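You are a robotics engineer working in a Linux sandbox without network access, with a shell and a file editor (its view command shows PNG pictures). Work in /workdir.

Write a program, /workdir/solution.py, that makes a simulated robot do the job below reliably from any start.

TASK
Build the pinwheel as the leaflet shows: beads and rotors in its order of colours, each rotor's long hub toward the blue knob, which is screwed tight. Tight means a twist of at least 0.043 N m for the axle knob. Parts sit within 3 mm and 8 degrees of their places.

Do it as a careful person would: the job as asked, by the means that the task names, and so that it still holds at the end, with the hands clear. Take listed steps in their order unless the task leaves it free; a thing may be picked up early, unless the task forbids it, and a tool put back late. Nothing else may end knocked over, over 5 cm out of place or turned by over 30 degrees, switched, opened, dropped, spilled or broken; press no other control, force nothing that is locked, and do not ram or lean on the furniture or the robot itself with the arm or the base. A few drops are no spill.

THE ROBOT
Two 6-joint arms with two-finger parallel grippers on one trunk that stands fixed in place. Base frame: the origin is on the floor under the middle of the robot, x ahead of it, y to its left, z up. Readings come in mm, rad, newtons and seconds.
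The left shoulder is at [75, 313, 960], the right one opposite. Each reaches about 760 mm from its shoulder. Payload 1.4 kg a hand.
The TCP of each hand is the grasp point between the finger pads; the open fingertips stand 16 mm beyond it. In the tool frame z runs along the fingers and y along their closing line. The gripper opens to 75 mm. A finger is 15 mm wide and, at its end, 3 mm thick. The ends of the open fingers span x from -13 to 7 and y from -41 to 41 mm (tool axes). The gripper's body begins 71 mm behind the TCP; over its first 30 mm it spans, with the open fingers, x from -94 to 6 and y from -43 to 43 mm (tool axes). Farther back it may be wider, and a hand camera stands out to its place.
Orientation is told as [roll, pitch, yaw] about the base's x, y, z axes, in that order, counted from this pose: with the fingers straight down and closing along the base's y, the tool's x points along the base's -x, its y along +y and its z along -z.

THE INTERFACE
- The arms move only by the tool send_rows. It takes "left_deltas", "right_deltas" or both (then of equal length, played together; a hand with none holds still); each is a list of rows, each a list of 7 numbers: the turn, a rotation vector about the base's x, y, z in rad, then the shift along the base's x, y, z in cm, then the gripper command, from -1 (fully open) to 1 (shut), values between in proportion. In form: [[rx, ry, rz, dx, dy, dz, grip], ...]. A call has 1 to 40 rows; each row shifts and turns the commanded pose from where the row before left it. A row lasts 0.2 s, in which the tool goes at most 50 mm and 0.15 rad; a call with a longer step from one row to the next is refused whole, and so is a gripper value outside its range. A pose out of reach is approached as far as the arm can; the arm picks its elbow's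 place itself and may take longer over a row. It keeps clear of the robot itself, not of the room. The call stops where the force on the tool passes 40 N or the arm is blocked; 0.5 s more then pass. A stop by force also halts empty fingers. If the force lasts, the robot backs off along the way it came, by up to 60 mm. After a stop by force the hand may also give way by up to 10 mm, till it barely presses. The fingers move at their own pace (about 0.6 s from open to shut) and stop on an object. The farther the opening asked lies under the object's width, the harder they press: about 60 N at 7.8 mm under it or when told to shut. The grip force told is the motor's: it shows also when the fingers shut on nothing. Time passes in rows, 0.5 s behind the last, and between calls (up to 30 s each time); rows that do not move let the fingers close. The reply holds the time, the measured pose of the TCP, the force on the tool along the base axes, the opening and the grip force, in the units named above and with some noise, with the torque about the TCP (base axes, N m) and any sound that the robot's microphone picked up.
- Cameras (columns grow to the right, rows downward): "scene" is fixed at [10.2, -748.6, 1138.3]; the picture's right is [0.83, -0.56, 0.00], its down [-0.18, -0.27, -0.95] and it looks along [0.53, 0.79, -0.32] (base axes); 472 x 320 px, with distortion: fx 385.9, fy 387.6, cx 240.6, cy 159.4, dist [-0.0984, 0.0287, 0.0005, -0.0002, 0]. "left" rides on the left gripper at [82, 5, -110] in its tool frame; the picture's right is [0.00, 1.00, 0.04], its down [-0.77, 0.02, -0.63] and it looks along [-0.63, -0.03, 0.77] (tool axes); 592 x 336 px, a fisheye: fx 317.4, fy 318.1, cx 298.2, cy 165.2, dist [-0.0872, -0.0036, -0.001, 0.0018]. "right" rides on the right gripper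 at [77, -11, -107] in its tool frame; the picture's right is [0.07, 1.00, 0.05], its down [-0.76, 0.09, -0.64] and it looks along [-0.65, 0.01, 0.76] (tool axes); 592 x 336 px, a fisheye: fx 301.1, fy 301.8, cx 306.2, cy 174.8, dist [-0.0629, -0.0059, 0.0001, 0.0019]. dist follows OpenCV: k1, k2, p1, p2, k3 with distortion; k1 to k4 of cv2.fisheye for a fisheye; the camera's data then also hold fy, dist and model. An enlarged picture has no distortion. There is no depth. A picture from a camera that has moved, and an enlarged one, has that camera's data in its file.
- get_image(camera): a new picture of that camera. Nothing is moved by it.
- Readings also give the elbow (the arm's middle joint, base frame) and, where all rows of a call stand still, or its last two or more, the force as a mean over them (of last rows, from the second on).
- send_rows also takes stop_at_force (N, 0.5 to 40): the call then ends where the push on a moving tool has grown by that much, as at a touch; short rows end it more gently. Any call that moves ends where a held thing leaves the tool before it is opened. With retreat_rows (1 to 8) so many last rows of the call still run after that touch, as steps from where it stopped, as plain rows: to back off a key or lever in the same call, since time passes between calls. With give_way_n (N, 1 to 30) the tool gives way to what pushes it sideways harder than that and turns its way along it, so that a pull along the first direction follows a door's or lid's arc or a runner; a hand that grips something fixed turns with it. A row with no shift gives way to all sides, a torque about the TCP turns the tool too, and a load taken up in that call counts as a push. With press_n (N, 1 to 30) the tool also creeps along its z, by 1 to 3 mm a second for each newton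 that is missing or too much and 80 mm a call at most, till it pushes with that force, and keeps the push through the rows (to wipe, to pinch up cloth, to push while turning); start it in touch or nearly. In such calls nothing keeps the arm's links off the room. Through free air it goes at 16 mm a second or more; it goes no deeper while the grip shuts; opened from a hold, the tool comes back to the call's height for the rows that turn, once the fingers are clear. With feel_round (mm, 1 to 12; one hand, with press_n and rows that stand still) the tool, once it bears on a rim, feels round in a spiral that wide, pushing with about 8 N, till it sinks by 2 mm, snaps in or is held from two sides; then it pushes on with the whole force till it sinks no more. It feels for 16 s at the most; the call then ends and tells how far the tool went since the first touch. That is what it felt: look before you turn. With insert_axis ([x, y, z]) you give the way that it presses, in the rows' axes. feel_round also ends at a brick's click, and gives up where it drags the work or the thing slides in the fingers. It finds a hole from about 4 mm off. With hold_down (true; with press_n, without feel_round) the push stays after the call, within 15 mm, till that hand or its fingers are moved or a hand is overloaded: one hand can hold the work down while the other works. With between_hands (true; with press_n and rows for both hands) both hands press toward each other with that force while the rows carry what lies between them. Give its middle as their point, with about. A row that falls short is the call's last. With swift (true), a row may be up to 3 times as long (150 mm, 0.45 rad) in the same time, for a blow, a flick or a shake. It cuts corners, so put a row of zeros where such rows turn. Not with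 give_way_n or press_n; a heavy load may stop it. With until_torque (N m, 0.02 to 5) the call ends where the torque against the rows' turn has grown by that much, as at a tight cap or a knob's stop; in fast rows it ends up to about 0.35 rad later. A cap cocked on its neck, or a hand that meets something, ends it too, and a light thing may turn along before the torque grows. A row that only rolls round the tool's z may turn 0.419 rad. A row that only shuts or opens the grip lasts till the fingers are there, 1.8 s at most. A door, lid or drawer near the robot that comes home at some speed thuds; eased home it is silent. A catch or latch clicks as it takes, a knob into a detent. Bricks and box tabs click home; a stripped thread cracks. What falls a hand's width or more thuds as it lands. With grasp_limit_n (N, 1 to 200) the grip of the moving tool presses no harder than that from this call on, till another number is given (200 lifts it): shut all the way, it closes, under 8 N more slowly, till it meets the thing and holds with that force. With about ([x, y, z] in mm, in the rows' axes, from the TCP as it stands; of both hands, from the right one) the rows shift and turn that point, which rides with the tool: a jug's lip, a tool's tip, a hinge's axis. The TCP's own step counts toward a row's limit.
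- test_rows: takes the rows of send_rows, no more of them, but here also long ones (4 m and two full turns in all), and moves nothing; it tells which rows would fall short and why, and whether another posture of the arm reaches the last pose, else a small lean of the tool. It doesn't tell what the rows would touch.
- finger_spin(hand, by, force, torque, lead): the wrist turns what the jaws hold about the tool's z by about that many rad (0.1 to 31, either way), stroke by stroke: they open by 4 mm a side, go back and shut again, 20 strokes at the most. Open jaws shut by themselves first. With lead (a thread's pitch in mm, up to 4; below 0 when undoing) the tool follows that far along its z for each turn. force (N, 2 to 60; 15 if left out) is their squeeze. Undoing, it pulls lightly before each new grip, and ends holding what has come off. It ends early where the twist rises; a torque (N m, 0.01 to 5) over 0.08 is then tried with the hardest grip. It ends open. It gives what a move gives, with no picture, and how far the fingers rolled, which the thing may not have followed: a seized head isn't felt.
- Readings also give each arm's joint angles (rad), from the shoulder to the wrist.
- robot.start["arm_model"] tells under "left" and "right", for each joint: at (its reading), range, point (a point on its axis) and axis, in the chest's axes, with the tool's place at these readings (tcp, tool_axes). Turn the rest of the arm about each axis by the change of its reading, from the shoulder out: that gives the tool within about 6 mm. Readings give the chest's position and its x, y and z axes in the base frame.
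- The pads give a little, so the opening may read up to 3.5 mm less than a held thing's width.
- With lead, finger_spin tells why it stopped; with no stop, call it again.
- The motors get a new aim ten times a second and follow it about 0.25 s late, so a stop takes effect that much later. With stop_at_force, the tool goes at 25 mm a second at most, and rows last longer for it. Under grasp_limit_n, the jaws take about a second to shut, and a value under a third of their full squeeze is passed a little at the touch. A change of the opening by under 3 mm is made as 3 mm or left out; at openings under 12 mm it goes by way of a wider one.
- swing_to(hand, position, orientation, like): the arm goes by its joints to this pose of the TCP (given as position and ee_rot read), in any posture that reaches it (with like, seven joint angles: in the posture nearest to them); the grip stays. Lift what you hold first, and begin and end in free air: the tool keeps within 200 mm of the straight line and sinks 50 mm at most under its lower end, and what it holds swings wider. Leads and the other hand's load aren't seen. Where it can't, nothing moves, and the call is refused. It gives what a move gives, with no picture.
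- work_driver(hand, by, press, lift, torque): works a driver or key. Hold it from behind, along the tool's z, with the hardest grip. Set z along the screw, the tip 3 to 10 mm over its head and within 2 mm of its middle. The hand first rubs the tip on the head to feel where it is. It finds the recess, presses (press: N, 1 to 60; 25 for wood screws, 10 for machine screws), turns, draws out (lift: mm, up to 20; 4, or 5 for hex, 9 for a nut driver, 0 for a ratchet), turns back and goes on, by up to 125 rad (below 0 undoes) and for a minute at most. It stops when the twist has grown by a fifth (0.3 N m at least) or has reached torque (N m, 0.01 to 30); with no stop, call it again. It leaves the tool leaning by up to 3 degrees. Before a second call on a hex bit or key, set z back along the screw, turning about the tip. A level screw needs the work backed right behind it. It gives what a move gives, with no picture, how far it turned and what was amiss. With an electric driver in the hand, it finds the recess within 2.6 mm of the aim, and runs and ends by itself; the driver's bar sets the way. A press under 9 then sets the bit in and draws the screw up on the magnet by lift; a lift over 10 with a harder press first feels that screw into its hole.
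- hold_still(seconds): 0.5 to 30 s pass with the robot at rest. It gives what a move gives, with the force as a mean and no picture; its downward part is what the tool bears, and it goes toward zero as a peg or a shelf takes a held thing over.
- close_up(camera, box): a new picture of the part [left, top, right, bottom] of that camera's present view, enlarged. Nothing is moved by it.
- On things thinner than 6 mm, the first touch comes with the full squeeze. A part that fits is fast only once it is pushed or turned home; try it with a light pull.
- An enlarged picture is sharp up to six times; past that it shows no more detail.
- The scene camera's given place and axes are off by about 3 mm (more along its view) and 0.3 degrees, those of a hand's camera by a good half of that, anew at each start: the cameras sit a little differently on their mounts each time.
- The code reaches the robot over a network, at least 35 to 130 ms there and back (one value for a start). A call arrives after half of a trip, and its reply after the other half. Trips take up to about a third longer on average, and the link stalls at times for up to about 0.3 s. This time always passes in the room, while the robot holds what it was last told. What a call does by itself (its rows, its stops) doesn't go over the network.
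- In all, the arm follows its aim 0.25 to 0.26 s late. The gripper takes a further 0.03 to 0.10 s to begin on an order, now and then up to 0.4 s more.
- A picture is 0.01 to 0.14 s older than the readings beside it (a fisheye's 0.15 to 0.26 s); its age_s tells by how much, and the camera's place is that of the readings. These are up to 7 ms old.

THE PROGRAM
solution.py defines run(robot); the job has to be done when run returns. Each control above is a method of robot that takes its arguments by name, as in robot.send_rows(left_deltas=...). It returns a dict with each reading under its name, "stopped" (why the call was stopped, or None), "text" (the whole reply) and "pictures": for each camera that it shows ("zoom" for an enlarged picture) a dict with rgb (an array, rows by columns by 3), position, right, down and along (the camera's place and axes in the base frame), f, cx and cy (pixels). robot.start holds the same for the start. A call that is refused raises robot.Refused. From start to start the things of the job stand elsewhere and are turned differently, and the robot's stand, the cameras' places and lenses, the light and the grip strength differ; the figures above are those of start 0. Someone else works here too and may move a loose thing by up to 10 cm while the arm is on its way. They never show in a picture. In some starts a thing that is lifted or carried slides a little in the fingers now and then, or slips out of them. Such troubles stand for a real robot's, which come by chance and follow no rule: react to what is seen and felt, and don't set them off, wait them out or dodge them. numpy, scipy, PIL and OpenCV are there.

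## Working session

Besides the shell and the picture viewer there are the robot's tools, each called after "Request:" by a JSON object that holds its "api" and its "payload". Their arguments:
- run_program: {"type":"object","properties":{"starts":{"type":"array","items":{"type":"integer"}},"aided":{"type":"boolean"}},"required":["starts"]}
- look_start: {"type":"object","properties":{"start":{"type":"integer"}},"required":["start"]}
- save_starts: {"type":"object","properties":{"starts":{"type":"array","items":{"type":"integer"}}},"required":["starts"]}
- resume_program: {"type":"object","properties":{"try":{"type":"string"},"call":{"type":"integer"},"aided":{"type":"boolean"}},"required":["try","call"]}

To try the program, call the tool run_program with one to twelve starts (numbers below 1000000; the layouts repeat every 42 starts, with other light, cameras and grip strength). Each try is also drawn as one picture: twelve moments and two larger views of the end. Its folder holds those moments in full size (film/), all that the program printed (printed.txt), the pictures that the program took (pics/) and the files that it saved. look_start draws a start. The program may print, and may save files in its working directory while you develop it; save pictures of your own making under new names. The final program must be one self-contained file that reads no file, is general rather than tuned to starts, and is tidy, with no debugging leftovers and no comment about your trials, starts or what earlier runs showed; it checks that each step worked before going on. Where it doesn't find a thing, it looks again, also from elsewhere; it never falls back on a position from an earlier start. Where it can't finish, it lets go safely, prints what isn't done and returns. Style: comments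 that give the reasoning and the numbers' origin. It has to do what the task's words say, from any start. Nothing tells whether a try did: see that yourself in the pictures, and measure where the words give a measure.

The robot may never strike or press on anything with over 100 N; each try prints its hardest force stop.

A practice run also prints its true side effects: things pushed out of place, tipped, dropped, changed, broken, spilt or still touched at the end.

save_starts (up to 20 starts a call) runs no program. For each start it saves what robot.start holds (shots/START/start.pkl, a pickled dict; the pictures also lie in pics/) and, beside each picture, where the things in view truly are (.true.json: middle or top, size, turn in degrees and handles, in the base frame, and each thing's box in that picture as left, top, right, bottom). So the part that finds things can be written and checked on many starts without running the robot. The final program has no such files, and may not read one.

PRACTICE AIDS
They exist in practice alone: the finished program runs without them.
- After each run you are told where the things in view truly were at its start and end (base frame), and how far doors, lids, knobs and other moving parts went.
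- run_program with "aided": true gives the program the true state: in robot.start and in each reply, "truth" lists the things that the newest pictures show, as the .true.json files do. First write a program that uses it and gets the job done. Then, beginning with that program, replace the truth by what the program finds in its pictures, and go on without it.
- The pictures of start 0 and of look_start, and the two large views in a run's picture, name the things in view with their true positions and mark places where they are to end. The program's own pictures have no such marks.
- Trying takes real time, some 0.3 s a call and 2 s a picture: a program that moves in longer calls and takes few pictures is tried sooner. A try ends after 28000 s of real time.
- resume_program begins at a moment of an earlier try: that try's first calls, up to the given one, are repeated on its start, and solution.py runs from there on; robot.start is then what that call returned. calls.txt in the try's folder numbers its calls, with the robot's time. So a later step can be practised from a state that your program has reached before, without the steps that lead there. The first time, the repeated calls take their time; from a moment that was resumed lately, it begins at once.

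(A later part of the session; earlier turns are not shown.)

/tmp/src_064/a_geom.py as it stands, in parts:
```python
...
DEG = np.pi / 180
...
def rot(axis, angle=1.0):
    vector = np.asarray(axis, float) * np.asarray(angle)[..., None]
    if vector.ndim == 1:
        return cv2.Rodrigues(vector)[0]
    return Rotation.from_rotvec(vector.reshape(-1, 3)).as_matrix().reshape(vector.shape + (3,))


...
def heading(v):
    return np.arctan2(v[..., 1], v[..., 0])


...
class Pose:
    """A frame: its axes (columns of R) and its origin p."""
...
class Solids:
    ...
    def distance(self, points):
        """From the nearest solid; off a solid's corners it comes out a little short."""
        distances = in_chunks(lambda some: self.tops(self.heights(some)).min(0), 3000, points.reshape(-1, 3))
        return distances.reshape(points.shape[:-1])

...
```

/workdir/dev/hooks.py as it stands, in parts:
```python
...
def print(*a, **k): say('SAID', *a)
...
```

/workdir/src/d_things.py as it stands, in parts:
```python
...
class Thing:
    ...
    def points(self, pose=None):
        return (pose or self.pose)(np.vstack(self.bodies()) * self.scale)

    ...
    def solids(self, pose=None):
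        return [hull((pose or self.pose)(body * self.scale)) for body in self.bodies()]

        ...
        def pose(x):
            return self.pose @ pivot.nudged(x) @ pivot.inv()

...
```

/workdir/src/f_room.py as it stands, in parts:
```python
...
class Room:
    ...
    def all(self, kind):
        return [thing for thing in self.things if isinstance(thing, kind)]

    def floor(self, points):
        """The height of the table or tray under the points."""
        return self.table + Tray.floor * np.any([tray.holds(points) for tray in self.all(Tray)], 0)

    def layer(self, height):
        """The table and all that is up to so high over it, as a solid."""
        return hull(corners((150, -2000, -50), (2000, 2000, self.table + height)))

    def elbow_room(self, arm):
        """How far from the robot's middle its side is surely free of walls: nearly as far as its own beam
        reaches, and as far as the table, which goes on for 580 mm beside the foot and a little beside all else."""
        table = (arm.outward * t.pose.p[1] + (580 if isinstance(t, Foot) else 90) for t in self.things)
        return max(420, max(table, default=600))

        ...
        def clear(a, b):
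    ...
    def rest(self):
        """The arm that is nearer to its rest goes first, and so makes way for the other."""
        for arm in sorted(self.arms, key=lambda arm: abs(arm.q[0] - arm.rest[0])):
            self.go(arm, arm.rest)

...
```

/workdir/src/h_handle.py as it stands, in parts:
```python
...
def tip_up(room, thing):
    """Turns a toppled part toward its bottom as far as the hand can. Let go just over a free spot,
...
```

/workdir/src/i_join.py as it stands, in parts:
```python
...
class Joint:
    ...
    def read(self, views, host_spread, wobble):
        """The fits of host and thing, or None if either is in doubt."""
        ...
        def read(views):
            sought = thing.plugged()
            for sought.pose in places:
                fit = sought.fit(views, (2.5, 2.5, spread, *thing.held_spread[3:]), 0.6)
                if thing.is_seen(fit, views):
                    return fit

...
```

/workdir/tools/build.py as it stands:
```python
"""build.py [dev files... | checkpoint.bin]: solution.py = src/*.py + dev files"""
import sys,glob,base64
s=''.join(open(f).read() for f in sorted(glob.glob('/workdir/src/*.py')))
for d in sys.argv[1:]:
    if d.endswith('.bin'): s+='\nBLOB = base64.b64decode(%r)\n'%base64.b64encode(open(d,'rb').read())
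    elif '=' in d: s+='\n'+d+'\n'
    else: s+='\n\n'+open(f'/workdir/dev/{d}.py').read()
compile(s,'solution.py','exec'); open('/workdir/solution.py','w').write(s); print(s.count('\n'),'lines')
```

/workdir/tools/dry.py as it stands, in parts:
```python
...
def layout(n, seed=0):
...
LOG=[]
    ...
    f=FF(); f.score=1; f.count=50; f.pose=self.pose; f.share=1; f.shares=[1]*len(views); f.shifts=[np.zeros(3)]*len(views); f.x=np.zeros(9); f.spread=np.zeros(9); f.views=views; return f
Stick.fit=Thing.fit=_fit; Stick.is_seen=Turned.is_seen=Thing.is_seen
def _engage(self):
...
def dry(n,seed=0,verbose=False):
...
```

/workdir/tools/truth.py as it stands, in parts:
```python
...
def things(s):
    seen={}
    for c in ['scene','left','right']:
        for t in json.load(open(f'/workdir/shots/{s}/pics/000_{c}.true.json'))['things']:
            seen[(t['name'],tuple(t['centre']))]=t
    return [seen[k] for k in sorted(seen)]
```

```bash
cd /workdir && cat > /tmp/d4.py <<'EOF'
import sys; a0=int(sys.argv[1]); sys.argv=sys.argv[:1]
exec(open('/workdir/tools/dry.py').read())
r=np.random.default_rng(a0)
for k in range(14):
    n=int(r.integers(20)); room=layout(n); room.unknown=[room.layer(35)]
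    for a in room.arms: a.rest[0]=a.outward * np.clip((room.elbow_room(a) - 420) / 330, 0, 0.3); a.read=a.aim=a.rest.copy()
    th=room.all([Spacer,Knob,Bead][k%3])[0]; th.tilt=1
    others=Solids([s for t in room.things if t is not th for s in t.solids()])
    while True:
        p=room.things[0].pose.p+[r.uniform(-230,130),r.uniform(-300,300),0]; p[2]=room.floor(p)
        if k==0: p=np.array([259,-67,room.table])
        th.pose=Pose(rot(Z,r.uniform(0,7)),p)
        if k==0 or others.distance(th.points()).min()>1 and p[0]>200: break
    LOG.clear(); t0=time.time(); yaw=heading(th.pose.x)/DEG
    try: tip_up(room,th); res='ok'
    except Trouble as e: res='FAIL %s'%e
    print(n,th,p.round(),round(yaw),res,LOG,'gap %d'%others.distance(p[None]+8*Z).min(),'%.0fs'%(time.time()-t0),flush=True)
EOF
(python /tmp/d4.py 1 > /tmp/o1.txt &  python /tmp/d4.py 2 > /tmp/o2.txt; wait); cat /tmp/o1.txt /tmp/o2.txt; python tools/dry.py 30 & python tools/dry.py 5; wait
```

```text
9 yellow spacer [259. -67. 741.] 20 ok ['l1.4'] gap 117 10s
16 yellow spacer [259. -67. 735.] 37 ok ['l1.4'] gap 92 10s
no grip suits the brown block; starting that step afreshTraceback (most recent call last):
  File "/tmp/d4.py", line 15, in <module>
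    try: tip_up(room,th); res='ok'
         ~~~~~~^^^^^^^^^
  File "/workdir/src/h_handle.py", line 166, in tip_up
    put(room, *fetch(room, thing, min(spots, key=lambda spot: (here.to(spot), spot.cost.min()))))
               ~~~~~^^^^^^^^^^^^^^^^^^^^^^^^^^^^^^^^^^^^^^^^^^^^^^^^^^^^^^^^^^^^^^^^^^^^^^^^^^^^
  File "/workdir/src/h_handle.py", line 154, in fetch
    return pick(room, thing, here, there)
  File "<string>", line 44, in pick
  File "/workdir/src/h_handle.py", line 115, in pick
    if look_at(room, arm, thing, wider):
       ~~~~~~~^^^^^^^^^^^^^^^^^^^^^^^^^
  File "/workdir/src/h_handle.py", line 76, in look_at
    if thing.is_seen(fit, views):
       ~~~~~~~~~~~~~^^^^^^^^^^^^
  File "/workdir/src/d_things.py", line 245, in is_seen
    middle, around = np.median(colour_axes(view.sample(view.project(rings)))[..., 0], 1)
                                           ^^^^^^^^^^^
AttributeError: 'FV' object has no attribute 'sample'
Traceback (most recent call last):
  File "/tmp/d4.py", line 15, in <module>
    try: tip_up(room,th); res='ok'
         ~~~~~~^^^^^^^^^
  File "/workdir/src/h_handle.py", line 166, in tip_up
    put(room, *fetch(room, thing, min(spots, key=lambda spot: (here.to(spot), spot.cost.min()))))
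               ~~~~~^^^^^^^^^^^^^^^^^^^^^^^^^^^^^^^^^^^^^^^^^^^^^^^^^^^^^^^^^^^^^^^^^^^^^^^^^^^^
  File "/workdir/src/h_handle.py", line 150, in fetch
    put(room, *pick(room, thing, here, spot))
               ~~~~^^^^^^^^^^^^^^^^^^^^^^^^^
  File "<string>", line 44, in pick
  File "/workdir/src/h_handle.py", line 115, in pick
    if look_at(room, arm, thing, wider):
       ~~~~~~~^^^^^^^^^^^^^^^^^^^^^^^^^
  File "/workdir/src/h_handle.py", line 76, in look_at
    if thing.is_seen(fit, views):
       ~~~~~~~~~~~~~^^^^^^^^^^^^
  File "/workdir/src/d_things.py", line 245, in is_seen
    middle, around = np.median(colour_axes(view.sample(view.project(rings)))[..., 0], 1)
                                           ^^^^^^^^^^^
AttributeError: 'FV' object has no attribute 'sample'
Traceback (most recent call last):
  File "/workdir/tools/dry.py", line 92, in <module>
    for a in sys.argv[1:]: dry(*map(int,a.split(':')))
                           ~~~^^^^^^^^^^^^^^^^^^^^^^^^
  File "/workdir/tools/dry.py", line 84, in dry
    mount(room,thing,host,depth)
    ~~~~~^^^^^^^^^^^^^^^^^^^^^^^
  File "/workdir/src/k_build.py", line 71, in mount
    join(room, thing, host, depth * Thing.scale)
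    ~~~~^^^^^^^^^^^^^^^^^^^^^^^^^^^^^^^^^^^^^^^^
  File "/workdir/src/k_build.py", line 54, in join
    arm, _ = fetch(room, thing, choice_at(room, host, thing, spins, depth))
             ~~~~~^^^^^^^^^^^^^^^^^^^^^^^^^^^^^^^^^^^^^^^^^^^^^^^^^^^^^^^^^
  File "/workdir/src/h_handle.py", line 154, in fetch
    return pick(room, thing, here, there)
  File "/workdir/tools/dry.py", line 44, in pick
    NEXT[0]=thing; r=_pick(room,thing,a,b); LOG.append('%s%.1f'%(r[0].side[0],a.to(b))); return r
                     ~~~~~^^^^^^^^^^^^^^^^
  File "/workdir/src/h_handle.py", line 115, in pick
    if look_at(room, arm, thing, wider):
       ~~~~~~~^^^^^^^^^^^^^^^^^^^^^^^^^
  File "/workdir/src/h_handle.py", line 76, in look_at
    if thing.is_seen(fit, views):
       ~~~~~~~~~~~~~^^^^^^^^^^^^
  File "/workdir/src/d_things.py", line 245, in is_seen
    middle, around = np.median(colour_axes(view.sample(view.project(rings)))[..., 0], 1)
                                           ^^^^^^^^^^^
AttributeError: 'FV' object has no attribute 'sample'
Traceback (most recent call last):
  File "/workdir/tools/dry.py", line 92, in <module>
    for a in sys.argv[1:]: dry(*map(int,a.split(':')))
                           ~~~^^^^^^^^^^^^^^^^^^^^^^^^
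  File "/workdir/tools/dry.py", line 84, in dry
    mount(room,thing,host,depth)
    ~~~~~^^^^^^^^^^^^^^^^^^^^^^^
  File "/workdir/src/k_build.py", line 71, in mount
    join(room, thing, host, depth * Thing.scale)
    ~~~~^^^^^^^^^^^^^^^^^^^^^^^^^^^^^^^^^^^^^^^^
  File "/workdir/src/k_build.py", line 54, in join
    arm, _ = fetch(room, thing, choice_at(room, host, thing, spins, depth))
             ~~~~~^^^^^^^^^^^^^^^^^^^^^^^^^^^^^^^^^^^^^^^^^^^^^^^^^^^^^^^^^
  File "/workdir/src/h_handle.py", line 150, in fetch
    put(room, *pick(room, thing, here, spot))
               ~~~~^^^^^^^^^^^^^^^^^^^^^^^^^
  File "/workdir/tools/dry.py", line 44, in pick
    NEXT[0]=thing; r=_pick(room,thing,a,b); LOG.append('%s%.1f'%(r[0].side[0],a.to(b))); return r
                     ~~~~~^^^^^^^^^^^^^^^^
  File "/workdir/src/h_handle.py", line 115, in pick
    if look_at(room, arm, thing, wider):
       ~~~~~~~^^^^^^^^^^^^^^^^^^^^^^^^^
  File "/workdir/src/h_handle.py", line 76, in look_at
    if thing.is_seen(fit, views):
       ~~~~~~~~~~~~~^^^^^^^^^^^^
  File "/workdir/src/d_things.py", line 245, in is_seen
    middle, around = np.median(colour_axes(view.sample(view.project(rings)))[..., 0], 1)
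                                           ^^^^^^^^^^^
AttributeError: 'FV' object has no attribute 'sample'
```

```bash
cd /workdir && sed -i 's/Stick.is_seen=Turned.is_seen=Thing.is_seen/Knob.is_seen=Stick.is_seen=Turned.is_seen=Thing.is_seen/' tools/dry.py && (python /tmp/d4.py 1 > /tmp/o1.txt 2>&1 &  python /tmp/d4.py 2 > /tmp/o2.txt 2>&1; wait); tail -n 15 /tmp/o1.txt /tmp/o2.txt; python tools/dry.py 30 2>&1 | tail -3 & python tools/dry.py 5 2>&1 | tail -3; wait
```

```text
==> /tmp/o1.txt <==
9 yellow spacer [259. -67. 741.] 20 ok ['l1.4'] gap 117 15s
10 blue knob [ 347. -112.  747.] -28 ok ['r1.1', 'l2.0'] gap 71 7s
5 green bead [449. -17. 735.] -44 ok ['l1.6'] gap 47 4s
8 yellow spacer [ 450. -187.  743.] 54 ok ['r1.9'] gap 47 12s
7 blue knob [ 430. -189.  745.] -59 ok ['r14.5', 'r1.6'] gap 7 10s
8 green bead [ 442. -168.  743.] 33 ok ['r1.3'] gap 62 6s
14 yellow spacer [227. 210. 738.] -153 ok ['l2.1'] gap 15 5s
19 blue knob [273.  86. 747.] -48 ok ['r1.3'] gap 43 4s
7 green bead [ 687. -322.  740.] -148 ok ['r21.2'] gap 6 4s
12 yellow spacer [ 314. -380.  742.] -103 ok ['r2.7'] gap 30 5s
15 blue knob [ 434. -262.  736.] -23 ok ['r17.7', 'r2.8'] gap 18 12s
17 green bead [ 342. -184.  734.] -17 ok ['r1.3'] gap 76 2s
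13 yellow spacer [545. -89. 732.] 110 ok ['r5.8', 'r1.6'] gap 29 3s
17 blue knob [276. 154. 734.] -71 ok ['l1.3'] gap 96 1s

==> /tmp/o2.txt <==
16 yellow spacer [259. -67. 735.] 37 ok ['l1.4'] gap 92 14s
5 blue knob [471. 222. 740.] 75 ok ['l13.8'] gap 11 5s
17 green bead [372. 161. 734.] -134 ok ['l1.4'] gap 30 3s
1 yellow spacer [235. -70. 742.] -92 ok ['r1.9'] gap 93 9s
18 blue knob [510. 335. 742.] -86 ok ['l2.6'] gap 40 12s
8 green bead [ 591. -395.  743.] 42 ok ['r4.3'] gap 5 5s
19 yellow spacer [445. 229. 752.] 176 ok ['l21.1'] gap 19 6s
4 blue knob [615. 119. 743.] -27 FAIL no grip suits the blue knob [] gap 37 2s
8 green bead [ 590. -256.  743.] -150 ok ['r1.8'] gap 28 4s
9 yellow spacer [631. -79. 741.] 31 ok ['r2.0'] gap 36 5s
15 blue knob [ 497. -174.  731.] 79 FAIL no grip suits the blue knob [] gap 16 4s
11 green bead [ 307. -297.  737.] -118 ok ['r20.0'] gap 8 3s
3 yellow spacer [304. 121. 746.] 40 ok ['l1.5'] gap 23 7s
2 blue knob [369. 164. 741.] -59 ok ['r2.9'] gap 47 5s
30 0 [ 499. -291.] ok 108s |sti r2.3 |bea l3.5 r2.4 |bea r2.5 |bea r5.1 |blo r1.3 r3.4 |spa l5.0 |rot r4.1 |rot r4.0 |rot r3.8 |spa l5.0 |kno r4.6 arc -40 75
no grip suits the brown block; starting that step afresh
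5 0 [485.  85.] ok 119s |sti l3.2 |bea l2.2 |bea l2.3 |bea l2.3 |blo AGAIN l1.1 r3.3 |spa l1.0 r2.9 |rot r2.9 |rot r2.2 |rot r2.2 |spa l1.2 r3.8 |kno r3.4 r2.7 arc -65 85
```

```bash
cd /workdir && ps aux --sort=-%cpu | head -4 | cut -c1-150; python tools/build.py hooks full drop
```

```text
USER       PID %CPU %MEM    VSZ   RSS TTY      STAT START   TIME COMMAND
root         1  0.4  0.3  67560 15600 ?        S<Ll Jan04  11:23 /process_api --firecracker-init --addr 0.0.0.0:2024 --max-ws-buffer-size 32768 --bloc
root     22809  0.1  0.0      0     0 ?        I    09:45   0:01 [kdamond.0]
2635 lines
```

Request:
{"api": "run_program", "payload": {"starts": [22,27,30,69,72,73]}}

```text
start 22: the program ran to its end; ended at 464 s after 222 calls; force stops 0; side effects: none; picture: runs/070_start22/film.png
truly, at the start (base frame, mm): pinwheel foot middle [424.0, -143.0, 755.0], turned 15.0 degrees; square stick middle [443.0, 43.0, 758.0], turned 84.0 degrees; axle block middle [457.0, 110.0, 761.0], turned 91.0 degrees; pinwheel rotor middle [334.0, -319.0, 757.0], turned 70.0 degrees; large bead middle [649.0, 200.0, 754.0], turned 10.0 degrees; pinwheel rotor middle [223.0, -438.0, 757.0], turned -146.0 degrees; large bead middle [482.0, 200.0, 760.0], turned 103.0 degrees; pinwheel rotor middle [222.0, -275.0, 757.0], turned 6.0 degrees; large bead middle [309.0, 261.0, 754.0], turned 61.0 degrees; axle spacer middle [370.0, 221.0, 749.0], turned 125.0 degrees; axle spacer middle [336.0, 90.0, 749.0], turned 37.0 degrees; axle knob middle [472.0, -481.0, 746.0], turned -86.0 degrees; stick parts tray middle [449.0, 123.0, 750.0], turned -101.0 degrees; rotor tray middle [292.0, -372.0, 747.0], turned -102.0 degrees; pinwheel leaflet middle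 [692.0, -116.0, 872.0], turned -96.0 degrees
truly, at the end (base frame, mm): pinwheel foot middle [424.0, -143.0, 755.0], turned 15.0 degrees; square stick middle [424.0, -143.0, 840.0], turned 15.0 degrees; axle block middle [457.0, 110.0, 761.0], turned 91.0 degrees; pinwheel rotor middle [334.0, -319.0, 757.0], turned 70.0 degrees; large bead middle [649.0, 200.0, 754.0], turned 10.0 degrees; pinwheel rotor middle [223.0, -438.0, 757.0], turned -146.0 degrees; large bead middle [482.0, 200.0, 760.0], turned 103.0 degrees; pinwheel rotor middle [222.0, -275.0, 757.0], turned 6.0 degrees; large bead middle [291.0, 203.0, 755.0], turned -39.0 degrees; axle spacer middle [370.0, 221.0, 749.0], turned 125.0 degrees; axle spacer middle [336.0, 90.0, 749.0], turned 37.0 degrees; axle knob middle [472.0, -481.0, 746.0], turned -86.0 degrees; stick parts tray middle [449.0, 123.0, 750.0], turned -101.0 degrees
[222  464] SAID the green bead slipped out of the fingers; starting that step afresh
[222  464] SAID The pinwheel isn't finished: no clear way for the right arm. Fitted so far: wooden stick; all other parts are still to be fitted.
[222  464] SAID The hands couldn't be taken clear: no clear way for the right arm.

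start 27: the program ran to its end; ended at 2404 s after 1010 calls; force stops 0; side effects: none; picture: runs/070_start27/film.png
truly, at the start (base frame, mm): pinwheel foot middle [532.0, -253.0, 755.0], turned -161.0 degrees; square stick middle [454.0, -47.0, 757.0], turned -107.0 degrees; axle block middle [447.0, 11.0, 759.0], turned 95.0 degrees; pinwheel rotor middle [471.0, -435.0, 758.0], turned -55.0 degrees; large bead middle [396.0, 142.0, 759.0], turned -87.0 degrees; pinwheel rotor middle [310.0, -570.0, 758.0], turned -119.0 degrees; large bead middle [503.0, 128.0, 759.0], turned 60.0 degrees; pinwheel rotor middle [313.0, -378.0, 758.0], turned -75.0 degrees; large bead middle [602.0, 117.0, 759.0], turned 88.0 degrees; axle spacer middle [451.0, 40.0, 749.0], turned 162.0 degrees; axle spacer middle [364.0, 81.0, 749.0], turned 61.0 degrees; axle knob middle [333.0, -487.0, 752.0], turned -156.0 degrees; rotor tray middle [403.0, -490.0, 748.0], turned -96.0 degrees; stick parts tray middle [468.0, 32.0, 750.0], turned -102.0 degrees; pinwheel leaflet middle [759.0, -240.0, 873.0], turned -94.0 degrees
truly, at the end (base frame, mm): pinwheel foot middle [532.0, -253.0, 755.0], turned -161.0 degrees; square stick middle [531.0, -254.0, 835.0], turned 20.0 degrees; axle block middle [483.0, -272.0, 918.0], turned -70.0 degrees; pinwheel rotor middle [498.0, -267.0, 921.0], turned 114.0 degrees; large bead middle [530.0, -255.0, 840.0], turned -116.0 degrees; pinwheel rotor middle [474.0, -275.0, 920.0], turned 114.0 degrees; large bead middle [532.0, -254.0, 812.0], turned -28.0 degrees; pinwheel rotor middle [452.0, -283.0, 919.0], turned -70.0 degrees; large bead middle [531.0, -253.0, 784.0], turned 40.0 degrees; axle spacer middle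 [436.0, -289.0, 918.0], turned -73.0 degrees; axle spacer middle [513.0, -261.0, 922.0], turned 107.0 degrees; axle knob middle [426.0, -292.0, 918.0], turned 109.0 degrees; rotor tray middle [403.0, -490.0, 748.0], turned -96.0 degrees; stick parts tray middle [457.0, 48.0, 750.0], turned -123.0 degrees
[270  596] SAID the white bead isn't where it was; starting that step afresh
[348  773] SAID the orange bead isn't where it was; starting that step afresh
[405  893] SAID the brown block isn't where it was; starting that step afresh
[425  941] SAID the brown block isn't where it was; starting that step afresh
[469 1045] SAID the brown block isn't where it was; starting that step afresh
[508 1128] SAID the brown block isn't where it was; starting that step afresh
[583 1284] SAID the yellow spacer isn't where it was; starting that step afresh
[791 1717] SAID the yellow spacer isn't where it was; starting that step afresh
[1009 2396] SAID The pinwheel is built and its knob is tight.

start 30: the program ran to its end; ended at 1876 s after 782 calls; force stops 0; side effects: none; picture: runs/070_start30/film.png
truly, at the start (base frame, mm): pinwheel foot middle [499.0, -291.0, 762.0], turned -6.0 degrees; square stick middle [482.0, -101.0, 761.0], turned 89.0 degrees; axle block middle [478.0, -50.0, 766.0], turned 66.0 degrees; pinwheel rotor middle [436.0, -494.0, 764.0], turned 78.0 degrees; large bead middle [709.0, 67.0, 761.0], turned -166.0 degrees; pinwheel rotor middle [311.0, -584.0, 764.0], turned -9.0 degrees; large bead middle [361.0, 151.0, 761.0], turned -166.0 degrees; pinwheel rotor middle [311.0, -438.0, 764.0], turned 64.0 degrees; large bead middle [353.0, 81.0, 761.0], turned -180.0 degrees; axle spacer middle [389.0, -23.0, 756.0],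 turned -144.0 degrees; axle spacer middle [429.0, 34.0, 756.0], turned -98.0 degrees; axle knob middle [421.0, -677.0, 758.0], turned 49.0 degrees; rotor tray middle [358.0, -537.0, 754.0], turned -105.0 degrees
truly, at the end (base frame, mm): pinwheel foot middle [499.0, -292.0, 762.0], turned -7.0 degrees; square stick middle [498.0, -291.0, 843.0], turned -7.0 degrees; axle block middle [504.0, -239.0, 926.0], turned 173.0 degrees; pinwheel rotor middle [502.0, -255.0, 929.0], turned -3.0 degrees; large bead middle [498.0, -290.0, 847.0], turned 83.0 degrees; pinwheel rotor middle [505.0, -231.0, 928.0], turned -3.0 degrees; large bead middle [498.0, -291.0, 819.0], turned 176.0 degrees; pinwheel rotor middle [508.0, -206.0, 927.0], turned -5.0 degrees; large bead middle [498.0, -292.0, 791.0], turned 176.0 degrees; axle spacer middle [500.0, -272.0, 930.0], turned 169.0 degrees; axle spacer middle [510.0, -190.0, 926.0], turned -4.0 degrees; axle knob middle [511.0, -179.0, 926.0], turned 4.0 degrees; rotor tray middle [358.0, -537.0, 754.0], turned -105.0 degrees
[781 1868] SAID The pinwheel is built and its knob is tight.

start 69: the program ran to its end; ended at 1787 s after 730 calls; force stops 0; side effects: none; picture: runs/070_start69/film.png
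truly, at the start (base frame, mm): pinwheel foot middle [532.0, -253.0, 755.0], turned -161.0 degrees; square stick middle [454.0, -47.0, 757.0], turned -107.0 degrees; axle block middle [447.0, 11.0, 759.0], turned 95.0 degrees; pinwheel rotor middle [471.0, -435.0, 758.0], turned -55.0 degrees; large bead middle [396.0, 142.0, 759.0], turned -87.0 degrees; pinwheel rotor middle [310.0, -570.0, 758.0], turned -119.0 degrees; large bead middle [503.0, 128.0, 759.0], turned 60.0 degrees; pinwheel rotor middle [313.0, -378.0, 758.0], turned -75.0 degrees; large bead middle [602.0, 117.0, 759.0], turned 88.0 degrees; axle spacer middle [451.0, 40.0, 749.0], turned 162.0 degrees; axle spacer middle [364.0, 81.0, 749.0], turned 61.0 degrees; axle knob middle [333.0, -487.0, 752.0], turned -156.0 degrees; rotor tray middle [403.0, -490.0, 748.0], turned -96.0 degrees; stick parts tray middle [468.0, 32.0, 750.0], turned -102.0 degrees
truly, at the end (base frame, mm): pinwheel foot middle [532.0, -253.0, 755.0], turned -161.0 degrees; square stick middle [530.0, -254.0, 835.0], turned 19.0 degrees; axle block middle [482.0, -271.0, 918.0], turned -71.0 degrees; pinwheel rotor middle [497.0, -266.0, 921.0], turned 112.0 degrees; large bead middle [531.0, -255.0, 840.0], turned -114.0 degrees; pinwheel rotor middle [474.0, -274.0, 920.0], turned -68.0 degrees; large bead middle [531.0, -254.0, 812.0], turned 11.0 degrees; pinwheel rotor middle [451.0, -282.0, 919.0], turned 114.0 degrees; large bead middle [531.0, -253.0, 784.0], turned 160.0 degrees; axle spacer middle [436.0, -287.0, 918.0], turned 93.0 degrees; axle knob middle [426.0, -291.0, 918.0], turned -71.0 degrees; rotor tray middle [403.0, -490.0, 748.0], turned -96.0 degrees; stick parts tray middle [468.0, 32.0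, 750.0], turned -102.0 degrees
[729 1778] SAID The pinwheel is built and its knob is tight.

start 72: the program ran to its end; ended at 1914 s after 783 calls; force stops 0; side effects: none; picture: runs/070_start72/film.png
truly, at the start (base frame, mm): pinwheel foot middle [499.0, -291.0, 762.0], turned -6.0 degrees; square stick middle [482.0, -101.0, 761.0], turned 89.0 degrees; axle block middle [478.0, -50.0, 766.0], turned 66.0 degrees; pinwheel rotor middle [436.0, -494.0, 764.0], turned 77.0 degrees; large bead middle [709.0, 67.0, 761.0], turned -166.0 degrees; pinwheel rotor middle [311.0, -584.0, 764.0], turned -9.0 degrees; large bead middle [361.0, 151.0, 761.0], turned -166.0 degrees; pinwheel rotor middle [311.0, -438.0, 764.0], turned 64.0 degrees; large bead middle [353.0, 81.0, 761.0], turned -180.0 degrees; axle spacer middle [389.0, -23.0, 756.0], turned -144.0 degrees; axle spacer middle [429.0, 34.0, 756.0], turned -98.0 degrees; axle knob middle [421.0, -677.0, 758.0], turned 49.0 degrees; stick parts tray middle [498.0, -20.0, 756.0], turned -102.0 degrees; rotor tray middle [357.0, -537.0, 754.0], turned -105.0 degrees
truly, at the end (base frame, mm): pinwheel foot middle [499.0, -291.0, 762.0], turned -6.0 degrees; square stick middle [497.0, -292.0, 843.0], turned -6.0 degrees; axle block middle [446.0, -287.0, 926.0], turned -96.0 degrees; pinwheel rotor middle [462.0, -289.0, 929.0], turned -152.0 degrees; large bead middle [497.0, -292.0, 847.0], turned 83.0 degrees; pinwheel rotor middle [438.0, -286.0, 928.0], turned -99.0 degrees; large bead middle [498.0, -292.0, 819.0], turned 174.0 degrees; pinwheel rotor middle [413.0, -283.0, 927.0], turned 65.0 degrees; large bead middle [498.0, -292.0, 791.0], turned 179.0 degrees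; axle spacer middle [397.0, -281.0, 926.0], turned -94.0 degrees; axle knob middle [386.0, -280.0, 926.0], turned -95.0 degrees; rotor tray middle [357.0, -537.0, 754.0], turned -105.0 degrees
[782 1908] SAID The pinwheel is built and its knob is tight.

start 73: the program ran to its end; ended at 2178 s after 1044 calls; force stops 0; side effects: none; picture: runs/070_start73/film.png
truly, at the start (base frame, mm): pinwheel foot middle [465.0, -197.0, 753.0], turned -15.0 degrees; square stick middle [399.0, -37.0, 753.0], turned 64.0 degrees; axle block middle [418.0, 2.0, 758.0], turned -106.0 degrees; pinwheel rotor middle [384.0, -443.0, 755.0], turned 151.0 degrees; large bead middle [344.0, 167.0, 757.0], turned -145.0 degrees; pinwheel rotor middle [236.0, -506.0, 755.0], turned -163.0 degrees; large bead middle [431.0, 223.0, 752.0], turned 58.0 degrees; pinwheel rotor middle [250.0, -359.0, 755.0], turned -49.0 degrees; large bead middle [494.0, 75.0, 757.0], turned -40.0 degrees; axle spacer middle [280.0, 79.0, 742.0], turned -61.0 degrees; axle spacer middle [356.0, 81.0, 747.0], turned 155.0 degrees; axle knob middle [349.0, -607.0, 750.0], turned 51.0 degrees; rotor tray middle [316.0, -475.0, 746.0], turned -104.0 degrees; stick parts tray middle [418.0, 28.0, 748.0], turned -106.0 degrees; pinwheel leaflet middle [676.0, -252.0, 871.0], turned -98.0 degrees
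truly, at the end (base frame, mm): pinwheel foot middle [462.0, -196.0, 753.0], turned -16.0 degrees; square stick middle [461.0, -197.0, 832.0], turned 74.0 degrees; axle block middle [447.0, -246.0, 915.0], turned -16.0 degrees; pinwheel rotor middle [452.0, -230.0, 918.0], turned -18.0 degrees; large bead middle [461.0, -196.0, 837.0], turned -17.0 degrees; pinwheel rotor middle [446.0, -253.0, 917.0], turned 162.0 degrees; large bead middle [461.0, -196.0, 809.0], turned 97.0 degrees; pinwheel rotor middle [439.0, -276.0, 916.0], turned -13.0 degrees; large bead middle [462.0, -196.0, 782.0], turned -81.0 degrees; axle spacer middle [435.0, -292.0, 915.0], turned -35.0 degrees; axle spacer middle [456.0, -214.0, 919.0], turned -15.0 degrees; axle knob middle [267.0, -416.0, 755.0], turned -94.0 degrees; rotor tray middle [317.0, -476.0, 746.0], turned -104.0 degrees; pinwheel leaflet middle [676.0, -252.0, 871.0], turned -98.0 degrees; stick parts tray middle [418.0, 29.0, 748.0], turned -106.0 degrees
[206  440] SAID the green bead isn't where it was; starting that step afresh
[236  497] SAID the green bead slipped out of the fingers; starting that step afresh
[334  677] SAID the white bead slipped out of the fingers; starting that step afresh
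[601 1178] SAID the yellow spacer slipped out of the fingers; starting that step afresh
[786 1596] SAID the yellow spacer slipped out of the fingers; starting that step afresh
[872 1782] SAID the blue knob slipped out of the fingers; starting that step afresh
[927 1917] SAID the blue knob isn't where it was; starting that step afresh
[943 1951] SAID the blue knob isn't where it was; starting that step afresh
[959 1984] SAID the blue knob isn't where it was; starting that step afresh
[971 2006] SAID no grip suits the blue knob; starting that step afresh
[989 2046] SAID the blue knob isn't where it was; starting that step afresh
[1003 2077] SAID no grip suits the blue knob; starting that step afresh
[1015 2107] SAID no grip suits the blue knob; starting that step afresh
[1029 2138] SAID no grip suits the blue knob; starting that step afresh
[1043 2172] SAID The pinwheel isn't finished: the blue knob couldn't be fitted. Fitted so far: wooden stick, green bead, white bead, orange bead, brown block, yellow spacer, orange rotor, white rotor, green rotor, yellow spacer; all other parts are still to be fitted.
```

```bash
cd /workdir; cat runs/070_start22/log.txt | tail -42 | cut -c1-180; echo; grep -v "glance\|deep\|push\|stroke" runs/070_start27/log.txt | head -70 | cut -c1-200
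```

```text
  File "solution.py", line 1158, in grip
    self.send([self.aim], **options)
    ~~~~~~~~~^^^^^^^^^^^^^^^^^^^^^^^
  File "solution.py", line 2510, in send
    r = _send(self, aims, **o); l = self.robot.last
  File "solution.py", line 1083, in send
    raise Lost(f"the {thing} slipped out of the fingers")
<run_path>.Lost: the green bead slipped out of the fingers

During handling of the above exception, another exception occurred:

Traceback (most recent call last):
  File "solution.py", line 2600, in build
    if not BLOB: return _build(room)
                        ~~~~~~^^^^^^
  File "solution.py", line 2407, in build
    mount(room, *next(step for step in plan if step[0] not in room.built))
    ~~~~~^^^^^^^^^^^^^^^^^^^^^^^^^^^^^^^^^^^^^^^^^^^^^^^^^^^^^^^^^^^^^^^^^
  File "solution.py", line 2594, in mount
    def mount(room, *a): checkpoint('s%d' % (len(room.built) - 1), (room, list(ST))); _mount(room, *a)
                                                                                      ~~~~~~^^^^^^^^^^
  File "solution.py", line 2373, in mount
    find_again(room, thing)
    ~~~~~~~~~~^^^^^^^^^^^^^
  File "solution.py", line 2596, in find_again
    def find_again(room, thing): was = thing.pose; _fa(room, thing); say('found again', thing, 'tilt', thing.tilt, pp(thing.pose), 'was', pp(was))
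                                                   ~~~^^^^^^^^^^^^^
  File "solution.py", line 2262, in find_again
    room.make_way(arm)
    ~~~~~~~~~~~~~^^^^^
  File "solution.py", line 1343, in make_way
    self.go(other, other.rest, 7)
    ~~~~~~~^^^^^^^^^^^^^^^^^^^^^^
  File "solution.py", line 1320, in go
    path = self.route(arm, goal, margin)
  File "solution.py", line 1313, in route
    raise NoWay(f"no clear way for the {arm.side} arm")
<run_path>.NoWay: no clear way for the right arm

[222  464] SAID The pinwheel isn't finished: no clear way for the right arm. Fitted so far: wooden stick; all other parts are still to be fitted.
[222  464] SAID The hands couldn't be taken clear: no clear way for the right arm.
[222  464] real 438 s, cpu 36 s

[ 67  160] calibrated 0.9638
[105  246] find brown block False 8 [372.1   1.2 750.1]
[167  380] [None, 'green', 'white', 'orange', 'brown', 'yellow', 'orange', 'white', 'green', 'yellow', 'blue']
[167  380] CHECKPOINT s0
[176  402] picked wooden stick right [11.4  0.  92.7] [-0.9  0.  -0.5] w 10.2 11.1 cost 2.0
[187  428]   measured host [ 0.   0.3 -0.3] [0.  0.  0.1] grasp [ 1.9 -0.7 -0.8] [-0.3 -0.5 -0.5]
[196  442] TEXT left hand out of reach, approached as far as the arm can: row 17 (row 17: the arm would meet the other arm; short by 9.0 mm and 0.105 rad)
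[222  490]   inspected wooden stick 23.5 [ -0.   -1.3 -23.5] want 22.8
[222  490] CHECKPOINT s1
[232  510] picked green bead right [-10.1  -0.   21.7] [ 0.8 -0.  -0.6] w 32.5 31.6 cost 5.7
[247  543]   measured host [ 1.1  1.3 -0. ] [0.2 0.4 0. ] grasp [4.5 0.2 4. ] [ 1.   5.  -1.3]
[266  584]   inspected green bead 152.7 [  -2.4   -0.1 -152.7] want 153.8
[266  584] CHECKPOINT s2
[270  596] SAID the white bead isn't where it was; starting that step afresh
[283  626]   lying white bead 1 1 {0: '0.35/0.19', 1: '0.89/0.53'}
[285  630]   lying white bead 2 1 {0: '0.31/0.17', 1: '0.95/0.59'}
[285  630] found again white bead tilt 1 [516.8 109.1 745.9] z[ -0.  -0. 100.] was [496.5 124.  746.6] z[  0.  -0. 100.]
[294  653] picked white bead right [ 8.4 -0.  23.6] [-0.7  0.  -0.7] w 28.7 31.6 cost 1.4
[310  688] found again white bead tilt 0 [ 299.2 -251.6  742.7] z[  0.   0. 100.] was [ 299.6 -272.8  757.1] z[-10.  96.  26.]
[317  703] picked white bead right [-6.   0.  23.2] [ 0.5 -0.  -0.9] w 29.7 31.6 cost 2.6
[325  724]   measured host [-1.1  1.1 -0.2] [-0.2  0.1 -0. ] grasp [0.2 1.8 1.6] [ 0.2  0.2 -0.1]
[344  760]   inspected white bead 125.5 [  -2.4   -3.5 -125.5] want 125.9
[344  760] CHECKPOINT s3
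[348  773] SAID the orange bead isn't where it was; starting that step afresh
[363  802] found again orange bead tilt 0 [414.2 117.3 748.4] z[ -0.   0. 100.] was [389.6 139.5 747.5] z[  0.  -0. 100.]
[373  823] picked orange bead right [-4.4 -0.  25.1] [ 0.5  0.  -0.9] w 30.7 31.6 cost 2.5
[381  843]   measured host [ 0.5 -1.4  0.3] [ 0.1 -0.  -0. ] grasp [-0.1  1.2  0.4] [-1.1 -0.3  0.6]
[401  881]   inspected orange bead 96.9 [ -0.   -0.2 -96.9] want 98.0
[401  881] CHECKPOINT s4
[405  893] SAID the brown block isn't where it was; starting that step afresh
[420  923] found again brown block tilt 0 [369.9  25.7 747.9] z[ -0.   3. 100.] was [390.1   3.1 747.6] z[  0.  -0. 100.]
[425  941] SAID the brown block isn't where it was; starting that step afresh
[446  988] find brown block False 10 [319.6 104.3 745.1]
[464 1027] found again brown block tilt 0 [370.8  25.6 747.7] z[ -1.   3. 100.] was [369.9  25.7 747.9] z[ -0.   3. 100.]
[469 1045] SAID the brown block isn't where it was; starting that step afresh
[486 1080] find brown block False 4 [472.4  28.2 750.1]
[504 1114] found again brown block tilt 0 [369.6  26.  748.7] z[  0.   1. 100.] was [370.8  25.6 747.7] z[ -1.   3. 100.]
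[508 1128] SAID the brown block isn't where it was; starting that step afresh
[524 1157] found again brown block tilt 0 [370.5  26.7 748.4] z[ -0.   0. 100.] was [369.6  26.  748.7] z[  0.   1. 100.]
[534 1182] picked brown block right [ 0.  -0.  23.5] [-0.  0. -1.] w 23.5 24.3 cost 0.8
[547 1211] picked brown block right [ 3.4  0.  24.1] [-0.3 -0.  -0.9] w 23.5 24.3 cost 2.6
[555 1234]   measured host [ 0.1 -1.  -0.1] [ 0.1  0.  -0. ] grasp [ 1.  -0.1  0.2] [-0.8 -0.2  0.3]
[578 1270]   inspected brown block 15.9 [  1.3  -2.1 -15.9] want 16.9
[578 1270] CHECKPOINT s5
[583 1284] SAID the yellow spacer isn't where it was; starting that step afresh
[598 1316] found again yellow spacer tilt 0 [368.3 129.5 747.4] z[ -0.   0. 100.] was [355.8  78.5 747.9] z[  0.   0. 100.]
[609 1330] picked yellow spacer left [ 1.6 -0.1 22.2] [-0.4  0.  -0.9] w 12.7 14.8 cost 5.5
[623 1362]   measured host [ 0.  -1.  -0.2] [ 0.1  0.  -0.3] grasp [4.3 0.3 2.5] [-0.7 -0.1 -0.3]
[632 1372]      stir
[646 1406]   inspected yellow spacer 59.1 [ -2.    2.8 -59.1] want 61.4
[646 1406] CHECKPOINT s6
[654 1425] picked orange rotor right [ 6.4  0.  29.4] [-0.5  0.  -0.8] w 17.4 18.6 cost 3.1
[662 1447]   measured host [ 0.8 -1.8 -0.7] [0.2 0.1 0.3] grasp [-0.8 -0.1  0.4] [-0.2  0.4 -0.1]
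[682 1479]      rock
[694 1519]   inspected orange rotor 90.2 [ -0.3  -0.3 -90.2] want 91.2
[694 1519] CHECKPOINT s7
[702 1538] picked white rotor right [ 6.3 -0.  29. ] [-0.5  0.  -0.8] w 16.9 18.6 cost 3.0
[711 1562]   measured host [-1.2 -0.2 -0.4] [ 0.  -0.3 -0. ] grasp [0.4 0.7 1.1] [-0.1  0.  -0. ]
[730 1599]   inspected white rotor 64.4 [ -0.8   0.6 -64.4] want 65.2
[730 1599] CHECKPOINT s8
[737 1613] picked green rotor right [ 6.5  0.  29.5] [-0.5  0.  -0.9] w 17.6 18.6 cost 3.2
[745 1633]   measured host [ 0.8 -0.  -0. ] [ 0.3 -0.  -0.5] grasp [ 0.  -0.4  0.4] [-0.2  0.5 -0.1]
[753 1642]      stir
[763 1661]   measured host [-1.2 -0.9  0. ] [-0.2 -0.1  0.5] grasp [-0.3  0.3 -1.5] [-0.3 -0.2 -0.2]
[774 1673]      rock
[786 1706]   inspected green rotor 42.9 [ -1.7  -1.1 -42.9] want 42.3
[786 1706] CHECKPOINT s9
[791 1717] SAID the yellow spacer isn't where it was; starting that step afresh
[805 1743] found again yellow spacer tilt 0 [435.   58.8 747. ] z[ -0.   0. 100.] was [444.   36.  747.6] z[ -0.   0. 100.]
[815 1770] picked yellow spacer right [ 4.9 -0.  18.5] [-0.5 -0.  -0.9] w 13.6 14.8 cost 5.0
```

View /workdir/runs/070_start27/film.png

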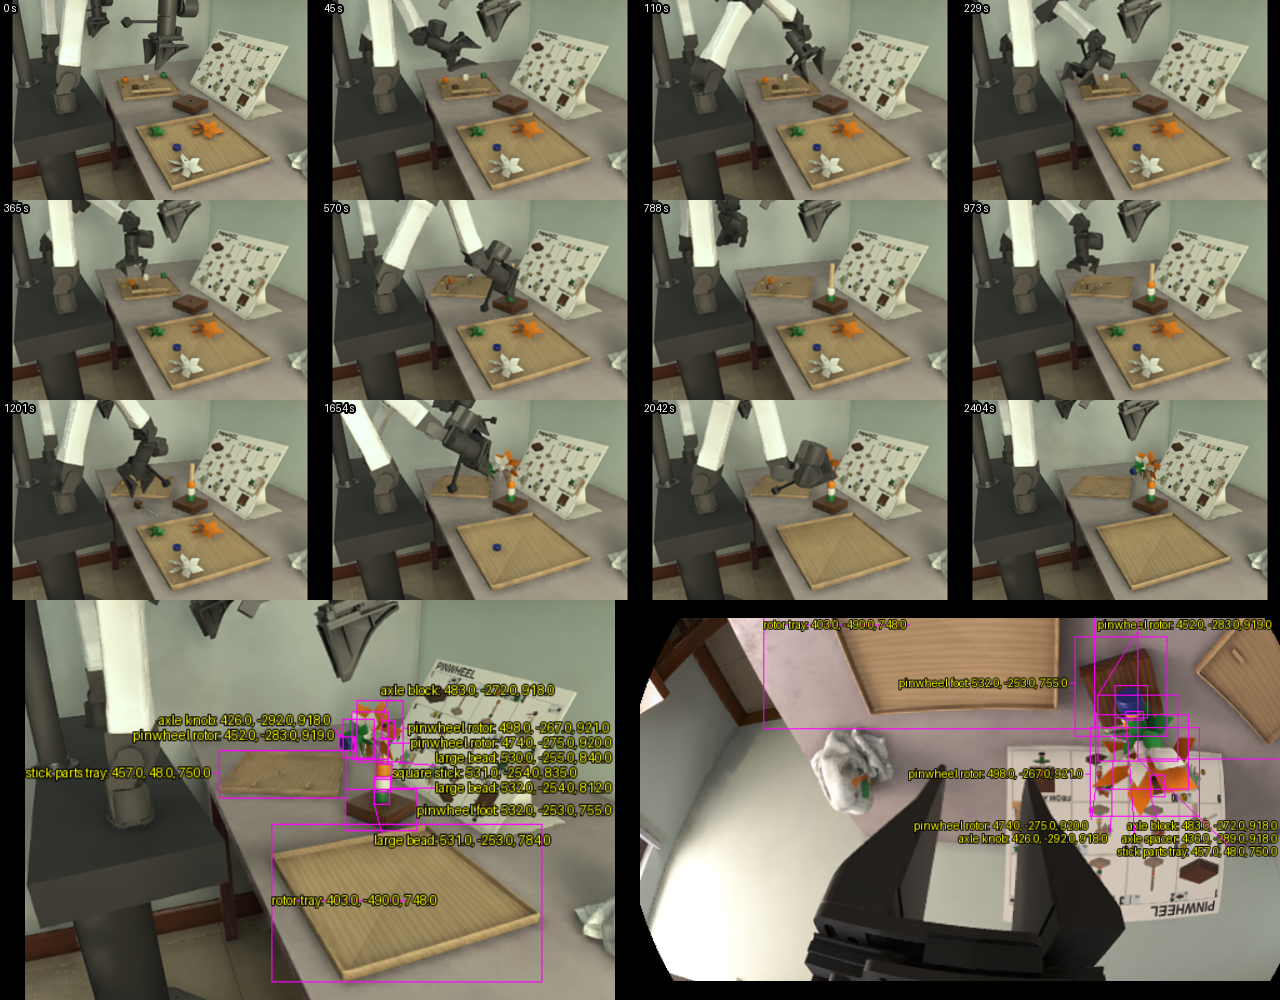

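```bash
cd /workdir && sed -n 1,200p dev/hooks.py | head -90; ls runs/070_start27 | head -30; ls runs/070_start27/film; sed -n 168,240p runs/070_start27/calls.txt | cut -c1-110
```

```text
# ================= dev hooks (not in the final program)
import pickle, time, traceback
np.set_printoptions(precision=1, suppress=True, linewidth=220)
T0 = time.time(); COUNT = [0]; NOW = [0.0]; VERB = [False]; SAVED = []; TRUTH = {}; DRAW = [True]
def say(*a):
    s = ' '.join(['[%3d %4.0f]' % (COUNT[0], NOW[0])] + [str(x) for x in a]); open('log.txt', 'a').write(s + '\n')
    if a[0] in ('DONE', 'SAID'): _print(s, flush=True)
_print = print
def print(*a, **k): say('SAID', *a)
def print_exc():
    t = traceback.format_exc(); say(t); say('SAID', t.strip().split('\n')[-1])
class Spy:
    def __init__(s, r): s.r = r; s.start = r.start; s.Refused = r.Refused; s.note(r.start)
    def note(s, r):
        NOW[0] = r.get('time_s', NOW[0]); s.last = r
        if 'truth' in r: TRUTH['now'] = r['truth']; TRUTH.setdefault('start', r['truth'])
    def __getattr__(s, n):
        def f(**k):
            r = getattr(s.r, n)(**k); COUNT[0] += 1; s.note(r)
            if r.get('stopped'): say('STOPPED', r['stopped'][:75])
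            for l in r['text'].split('\n'):
                if l and n == 'send_rows' and not l.startswith(('time_s', 'left_', 'right_', 'chest', 'left joints', 'right joints', 'stopped in', 'stops so far')): say('TEXT', l[:150])
            return r
        return f
def overlay(view, fit=None, i=0, txt=''):
    im = view.rgb.astype(np.float32); im = np.clip(im * np.clip(230 / np.percentile(im, 98), 1, 2.5), 0, 255).astype(np.uint8).copy()
    for fit in (fit if isinstance(fit, list) else [fit] if fit else []):
        p = fit.probes[i]; on = fit.on_edge[i] if hasattr(fit, 'on_edge') else np.zeros(len(p.u), bool)
        for u, o in zip(p.u, on):
            cv2.polylines(im, [np.rint(u[1:4] * 16).astype(np.int32)], False, (0, 255, 255) if o else (255, 0, 255), 1, cv2.LINE_AA, 4)
        txt += ' %.2f' % fit.shares[i]
    cv2.putText(im, txt, (4, 22), 0, 0.75, (255, 255, 255), 5); cv2.putText(im, txt, (4, 22), 0, 0.75, (200, 0, 0), 2)
    return im
def show(name, im): cv2.imwrite(name + '.jpg', im[..., ::-1], [cv2.IMWRITE_JPEG_QUALITY, 90])
_picture = Arm.picture
def picture(self, *a, **k):
    v = _picture(self, *a, **k); v.n = COUNT[0]; v.truth = TRUTH.get('now'); v.width = self.width; v.fits = {}; w = copy.copy(v); w.rgb = w.image = None; SAVED.append(w); return v
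Arm.picture = picture
_fit = Thing.fit
def fit_(self, views, *a, _fit=_fit, **k):
    d, DRAW[0] = DRAW[0], False; f = _fit(self, views, *a, **k); DRAW[0] = d
    if d and isinstance(self, Stick) and abs(self.pose.inv()(f.pose.p)[2]) > 5: say('  stick along', self.pose.inv()(f.pose.p), f.share)
    if VERB[0]: say('    fit', self, [v.n for v in views], f.x[:3], f.x[3:6] / DEG, (np.array(f.shares) * 100).round().astype(int))
    if DRAW[0]:
        for i, v in enumerate(views):
            show('f%04d_%s' % (v.n, type(self).__name__), overlay(v, f, i, '%d %s' % (v.n, self)))
            v.__dict__.setdefault('fits', {})[str(self)] = (f.pose.R, f.pose.p, f.share)
    return f
Thing.fit = fit_
_sseen = Stick.is_seen
def sseen(*a):
    d, DRAW[0] = DRAW[0], False; r = _sseen(*a); DRAW[0] = d
    if not r and Thing.is_seen(*a): say('  stick fits better farther on')
    return r
Stick.is_seen = sseen
def dump(room, extra=None):
    out = []
    for v in SAVED:
        out.append(dict(n=v.n, side=v.arm.side, R=v.pose.R, p=v.pose.p, screens=v.screens, truth=v.truth, read=v.read, slack=v.slack,
                        width=v.width, fits=getattr(v, 'fits', {}), tag=getattr(v, 'tag', '')))
    pickle.dump(dict(views=out, scale=Thing.scale, table=room.table, things=[(str(t), t.pose.R, t.pose.p) for t in room.things],
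                     arms={a.side: (a.base.R, a.base.p, a.mount.R, a.mount.p, a.offset) for a in room.arms}, extra=extra, wrench=WRENCH), open('log.pkl', 'wb'))
def pp(pose): return '%s z%s' % (pose.p, (pose.z * 100).round())
def dd(a, b): d = a.step_to(b); return '%s %s' % (d[:3], d[3:] / DEG)

import io, base64, zlib
class _P(pickle.Pickler):
    def persistent_id(s, o):
        if isinstance(o, type) and globals().get(o.__name__) is o and o.__module__ == Pose.__module__: return o.__name__
        if isinstance(o, Spy): return 'robot'
        if isinstance(o, np.ndarray) and o.size > 100000: return 'big'
def checkpoint(name, state):
    b = io.BytesIO(); _P(b).dump((state, Thing.scale, COUNT[0], TRUTH)); open('cp_%s.bin' % name, 'wb').write(zlib.compress(b.getvalue())); say('CHECKPOINT', name)
def restore(robot, blob):
    class U(pickle.Unpickler):
        def persistent_load(s, n): return robot if n == 'robot' else None if n == 'big' else globals()[n]
    state, Thing.scale, COUNT[0], t = U(io.BytesIO(zlib.decompress(blob))).load(); TRUTH.update(t); return state
BLOB = None
WRENCH = []
_send = Arm.send
def send(self, aims, **o):
    r = _send(self, aims, **o); l = self.robot.last
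    WRENCH.append((COUNT[0], self.side, bool(r), self.aim.copy(), self.read.copy(), np.r_[l[self.side + '_wrist_force'], l[self.side + '_moment']])); return r
Arm.send = send
def torques(read, w):
    P = links(read + 1e-4 * np.eye(7, 6, -1))[3]; J = P[0].step_to(P[1:]) / 1e-4 * [1e-3, 1e-3, 1e-3, 1, 1, 1]; return J @ w
_fl = fit_lying; FITS = []
_fit3 = Thing.fit
def fit3(self, *a, **k):
    f = _fit3(self, *a, **k); FITS.append((self.tilt, f)); return f
calls.txt
cp_s0.bin
cp_s1.bin
cp_s10.bin
cp_s2.bin
cp_s3.bin
cp_s4.bin
cp_s5.bin
cp_s6.bin
cp_s7.bin
cp_s8.bin
cp_s9.bin
f0069_Leaflet.jpg
f0069_StickTray.jpg
f0071_Leaflet.jpg
f0071_StickTray.jpg
f0073_Leaflet.jpg
f0073_StickTray.jpg
f0075_Leaflet.jpg
f0075_StickTray.jpg
f0077_Leaflet.jpg
f0077_StickTray.jpg
f0079_Leaflet.jpg
f0079_StickTray.jpg
f0081_Leaflet.jpg
f0081_StickTray.jpg
f0083_Stick.jpg
f0085_Stick.jpg
f0087_Bead.jpg
f0089_Bead.jpg
00_0s.png
01_45s.png
02_110s.png
03_229s.png
04_365s.png
05_570s.png
06_788s.png
07_973s.png
08_1201s.png
09_1654s.png
10_2042s.png
11_2404s.png
168 386.6 s send_rows
169 390.5 s send_rows
170 391.0 s close_up
171 394.8 s send_rows
172 396.0 s send_rows
173 397.2 s send_rows
174 399.1 s send_rows
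175 400.1 s send_rows
176 402.1 s send_rows
177 410.4 s send_rows
178 412.8 s send_rows
179 417.7 s send_rows
180 418.2 s close_up
181 418.7 s close_up
182 421.9 s send_rows
183 422.4 s close_up
184 422.9 s close_up
185 428.2 s send_rows
186 428.7 s close_up
187 429.2 s close_up
188 430.6 s send_rows
189 431.4 s send_rows
190 432.7 s send_rows
191 433.9 s send_rows
192 434.9 s send_rows
193 436.3 s send_rows
194 436.8 s close_up
195 437.4 s close_up
196 441.8 s send_rows
197 443.6 s send_rows
198 447.1 s send_rows
199 447.6 s close_up
200 448.2 s close_up
201 451.2 s send_rows
202 451.7 s close_up
203 452.2 s close_up
204 457.2 s send_rows
205 459.0 s send_rows
206 460.1 s send_rows
207 461.1 s send_rows
208 462.1 s send_rows
209 463.1 s send_rows
210 468.5 s send_rows
211 469.6 s send_rows
212 475.0 s send_rows
213 476.0 s send_rows
214 477.0 s send_rows
215 478.0 s send_rows
216 479.8 s send_rows
217 480.8 s send_rows
218 483.0 s send_rows
219 485.5 s send_rows
220 486.0 s close_up
221 489.7 s send_rows
222 490.2 s close_up
223 494.1 s send_rows
224 494.8 s close_up
225 495.9 s send_rows
226 497.7 s send_rows
227 498.5 s send_rows
228 500.3 s send_rows
229 501.1 s send_rows
230 501.9 s send_rows
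231 507.6 s send_rows
232 509.8 s send_rows
233 514.4 s send_rows
234 517.0 s send_rows
235 522.3 s send_rows
236 522.8 s close_up
237 523.3 s close_up
238 531.7 s send_rows
239 532.2 s close_up
240 532.7 s close_up
```

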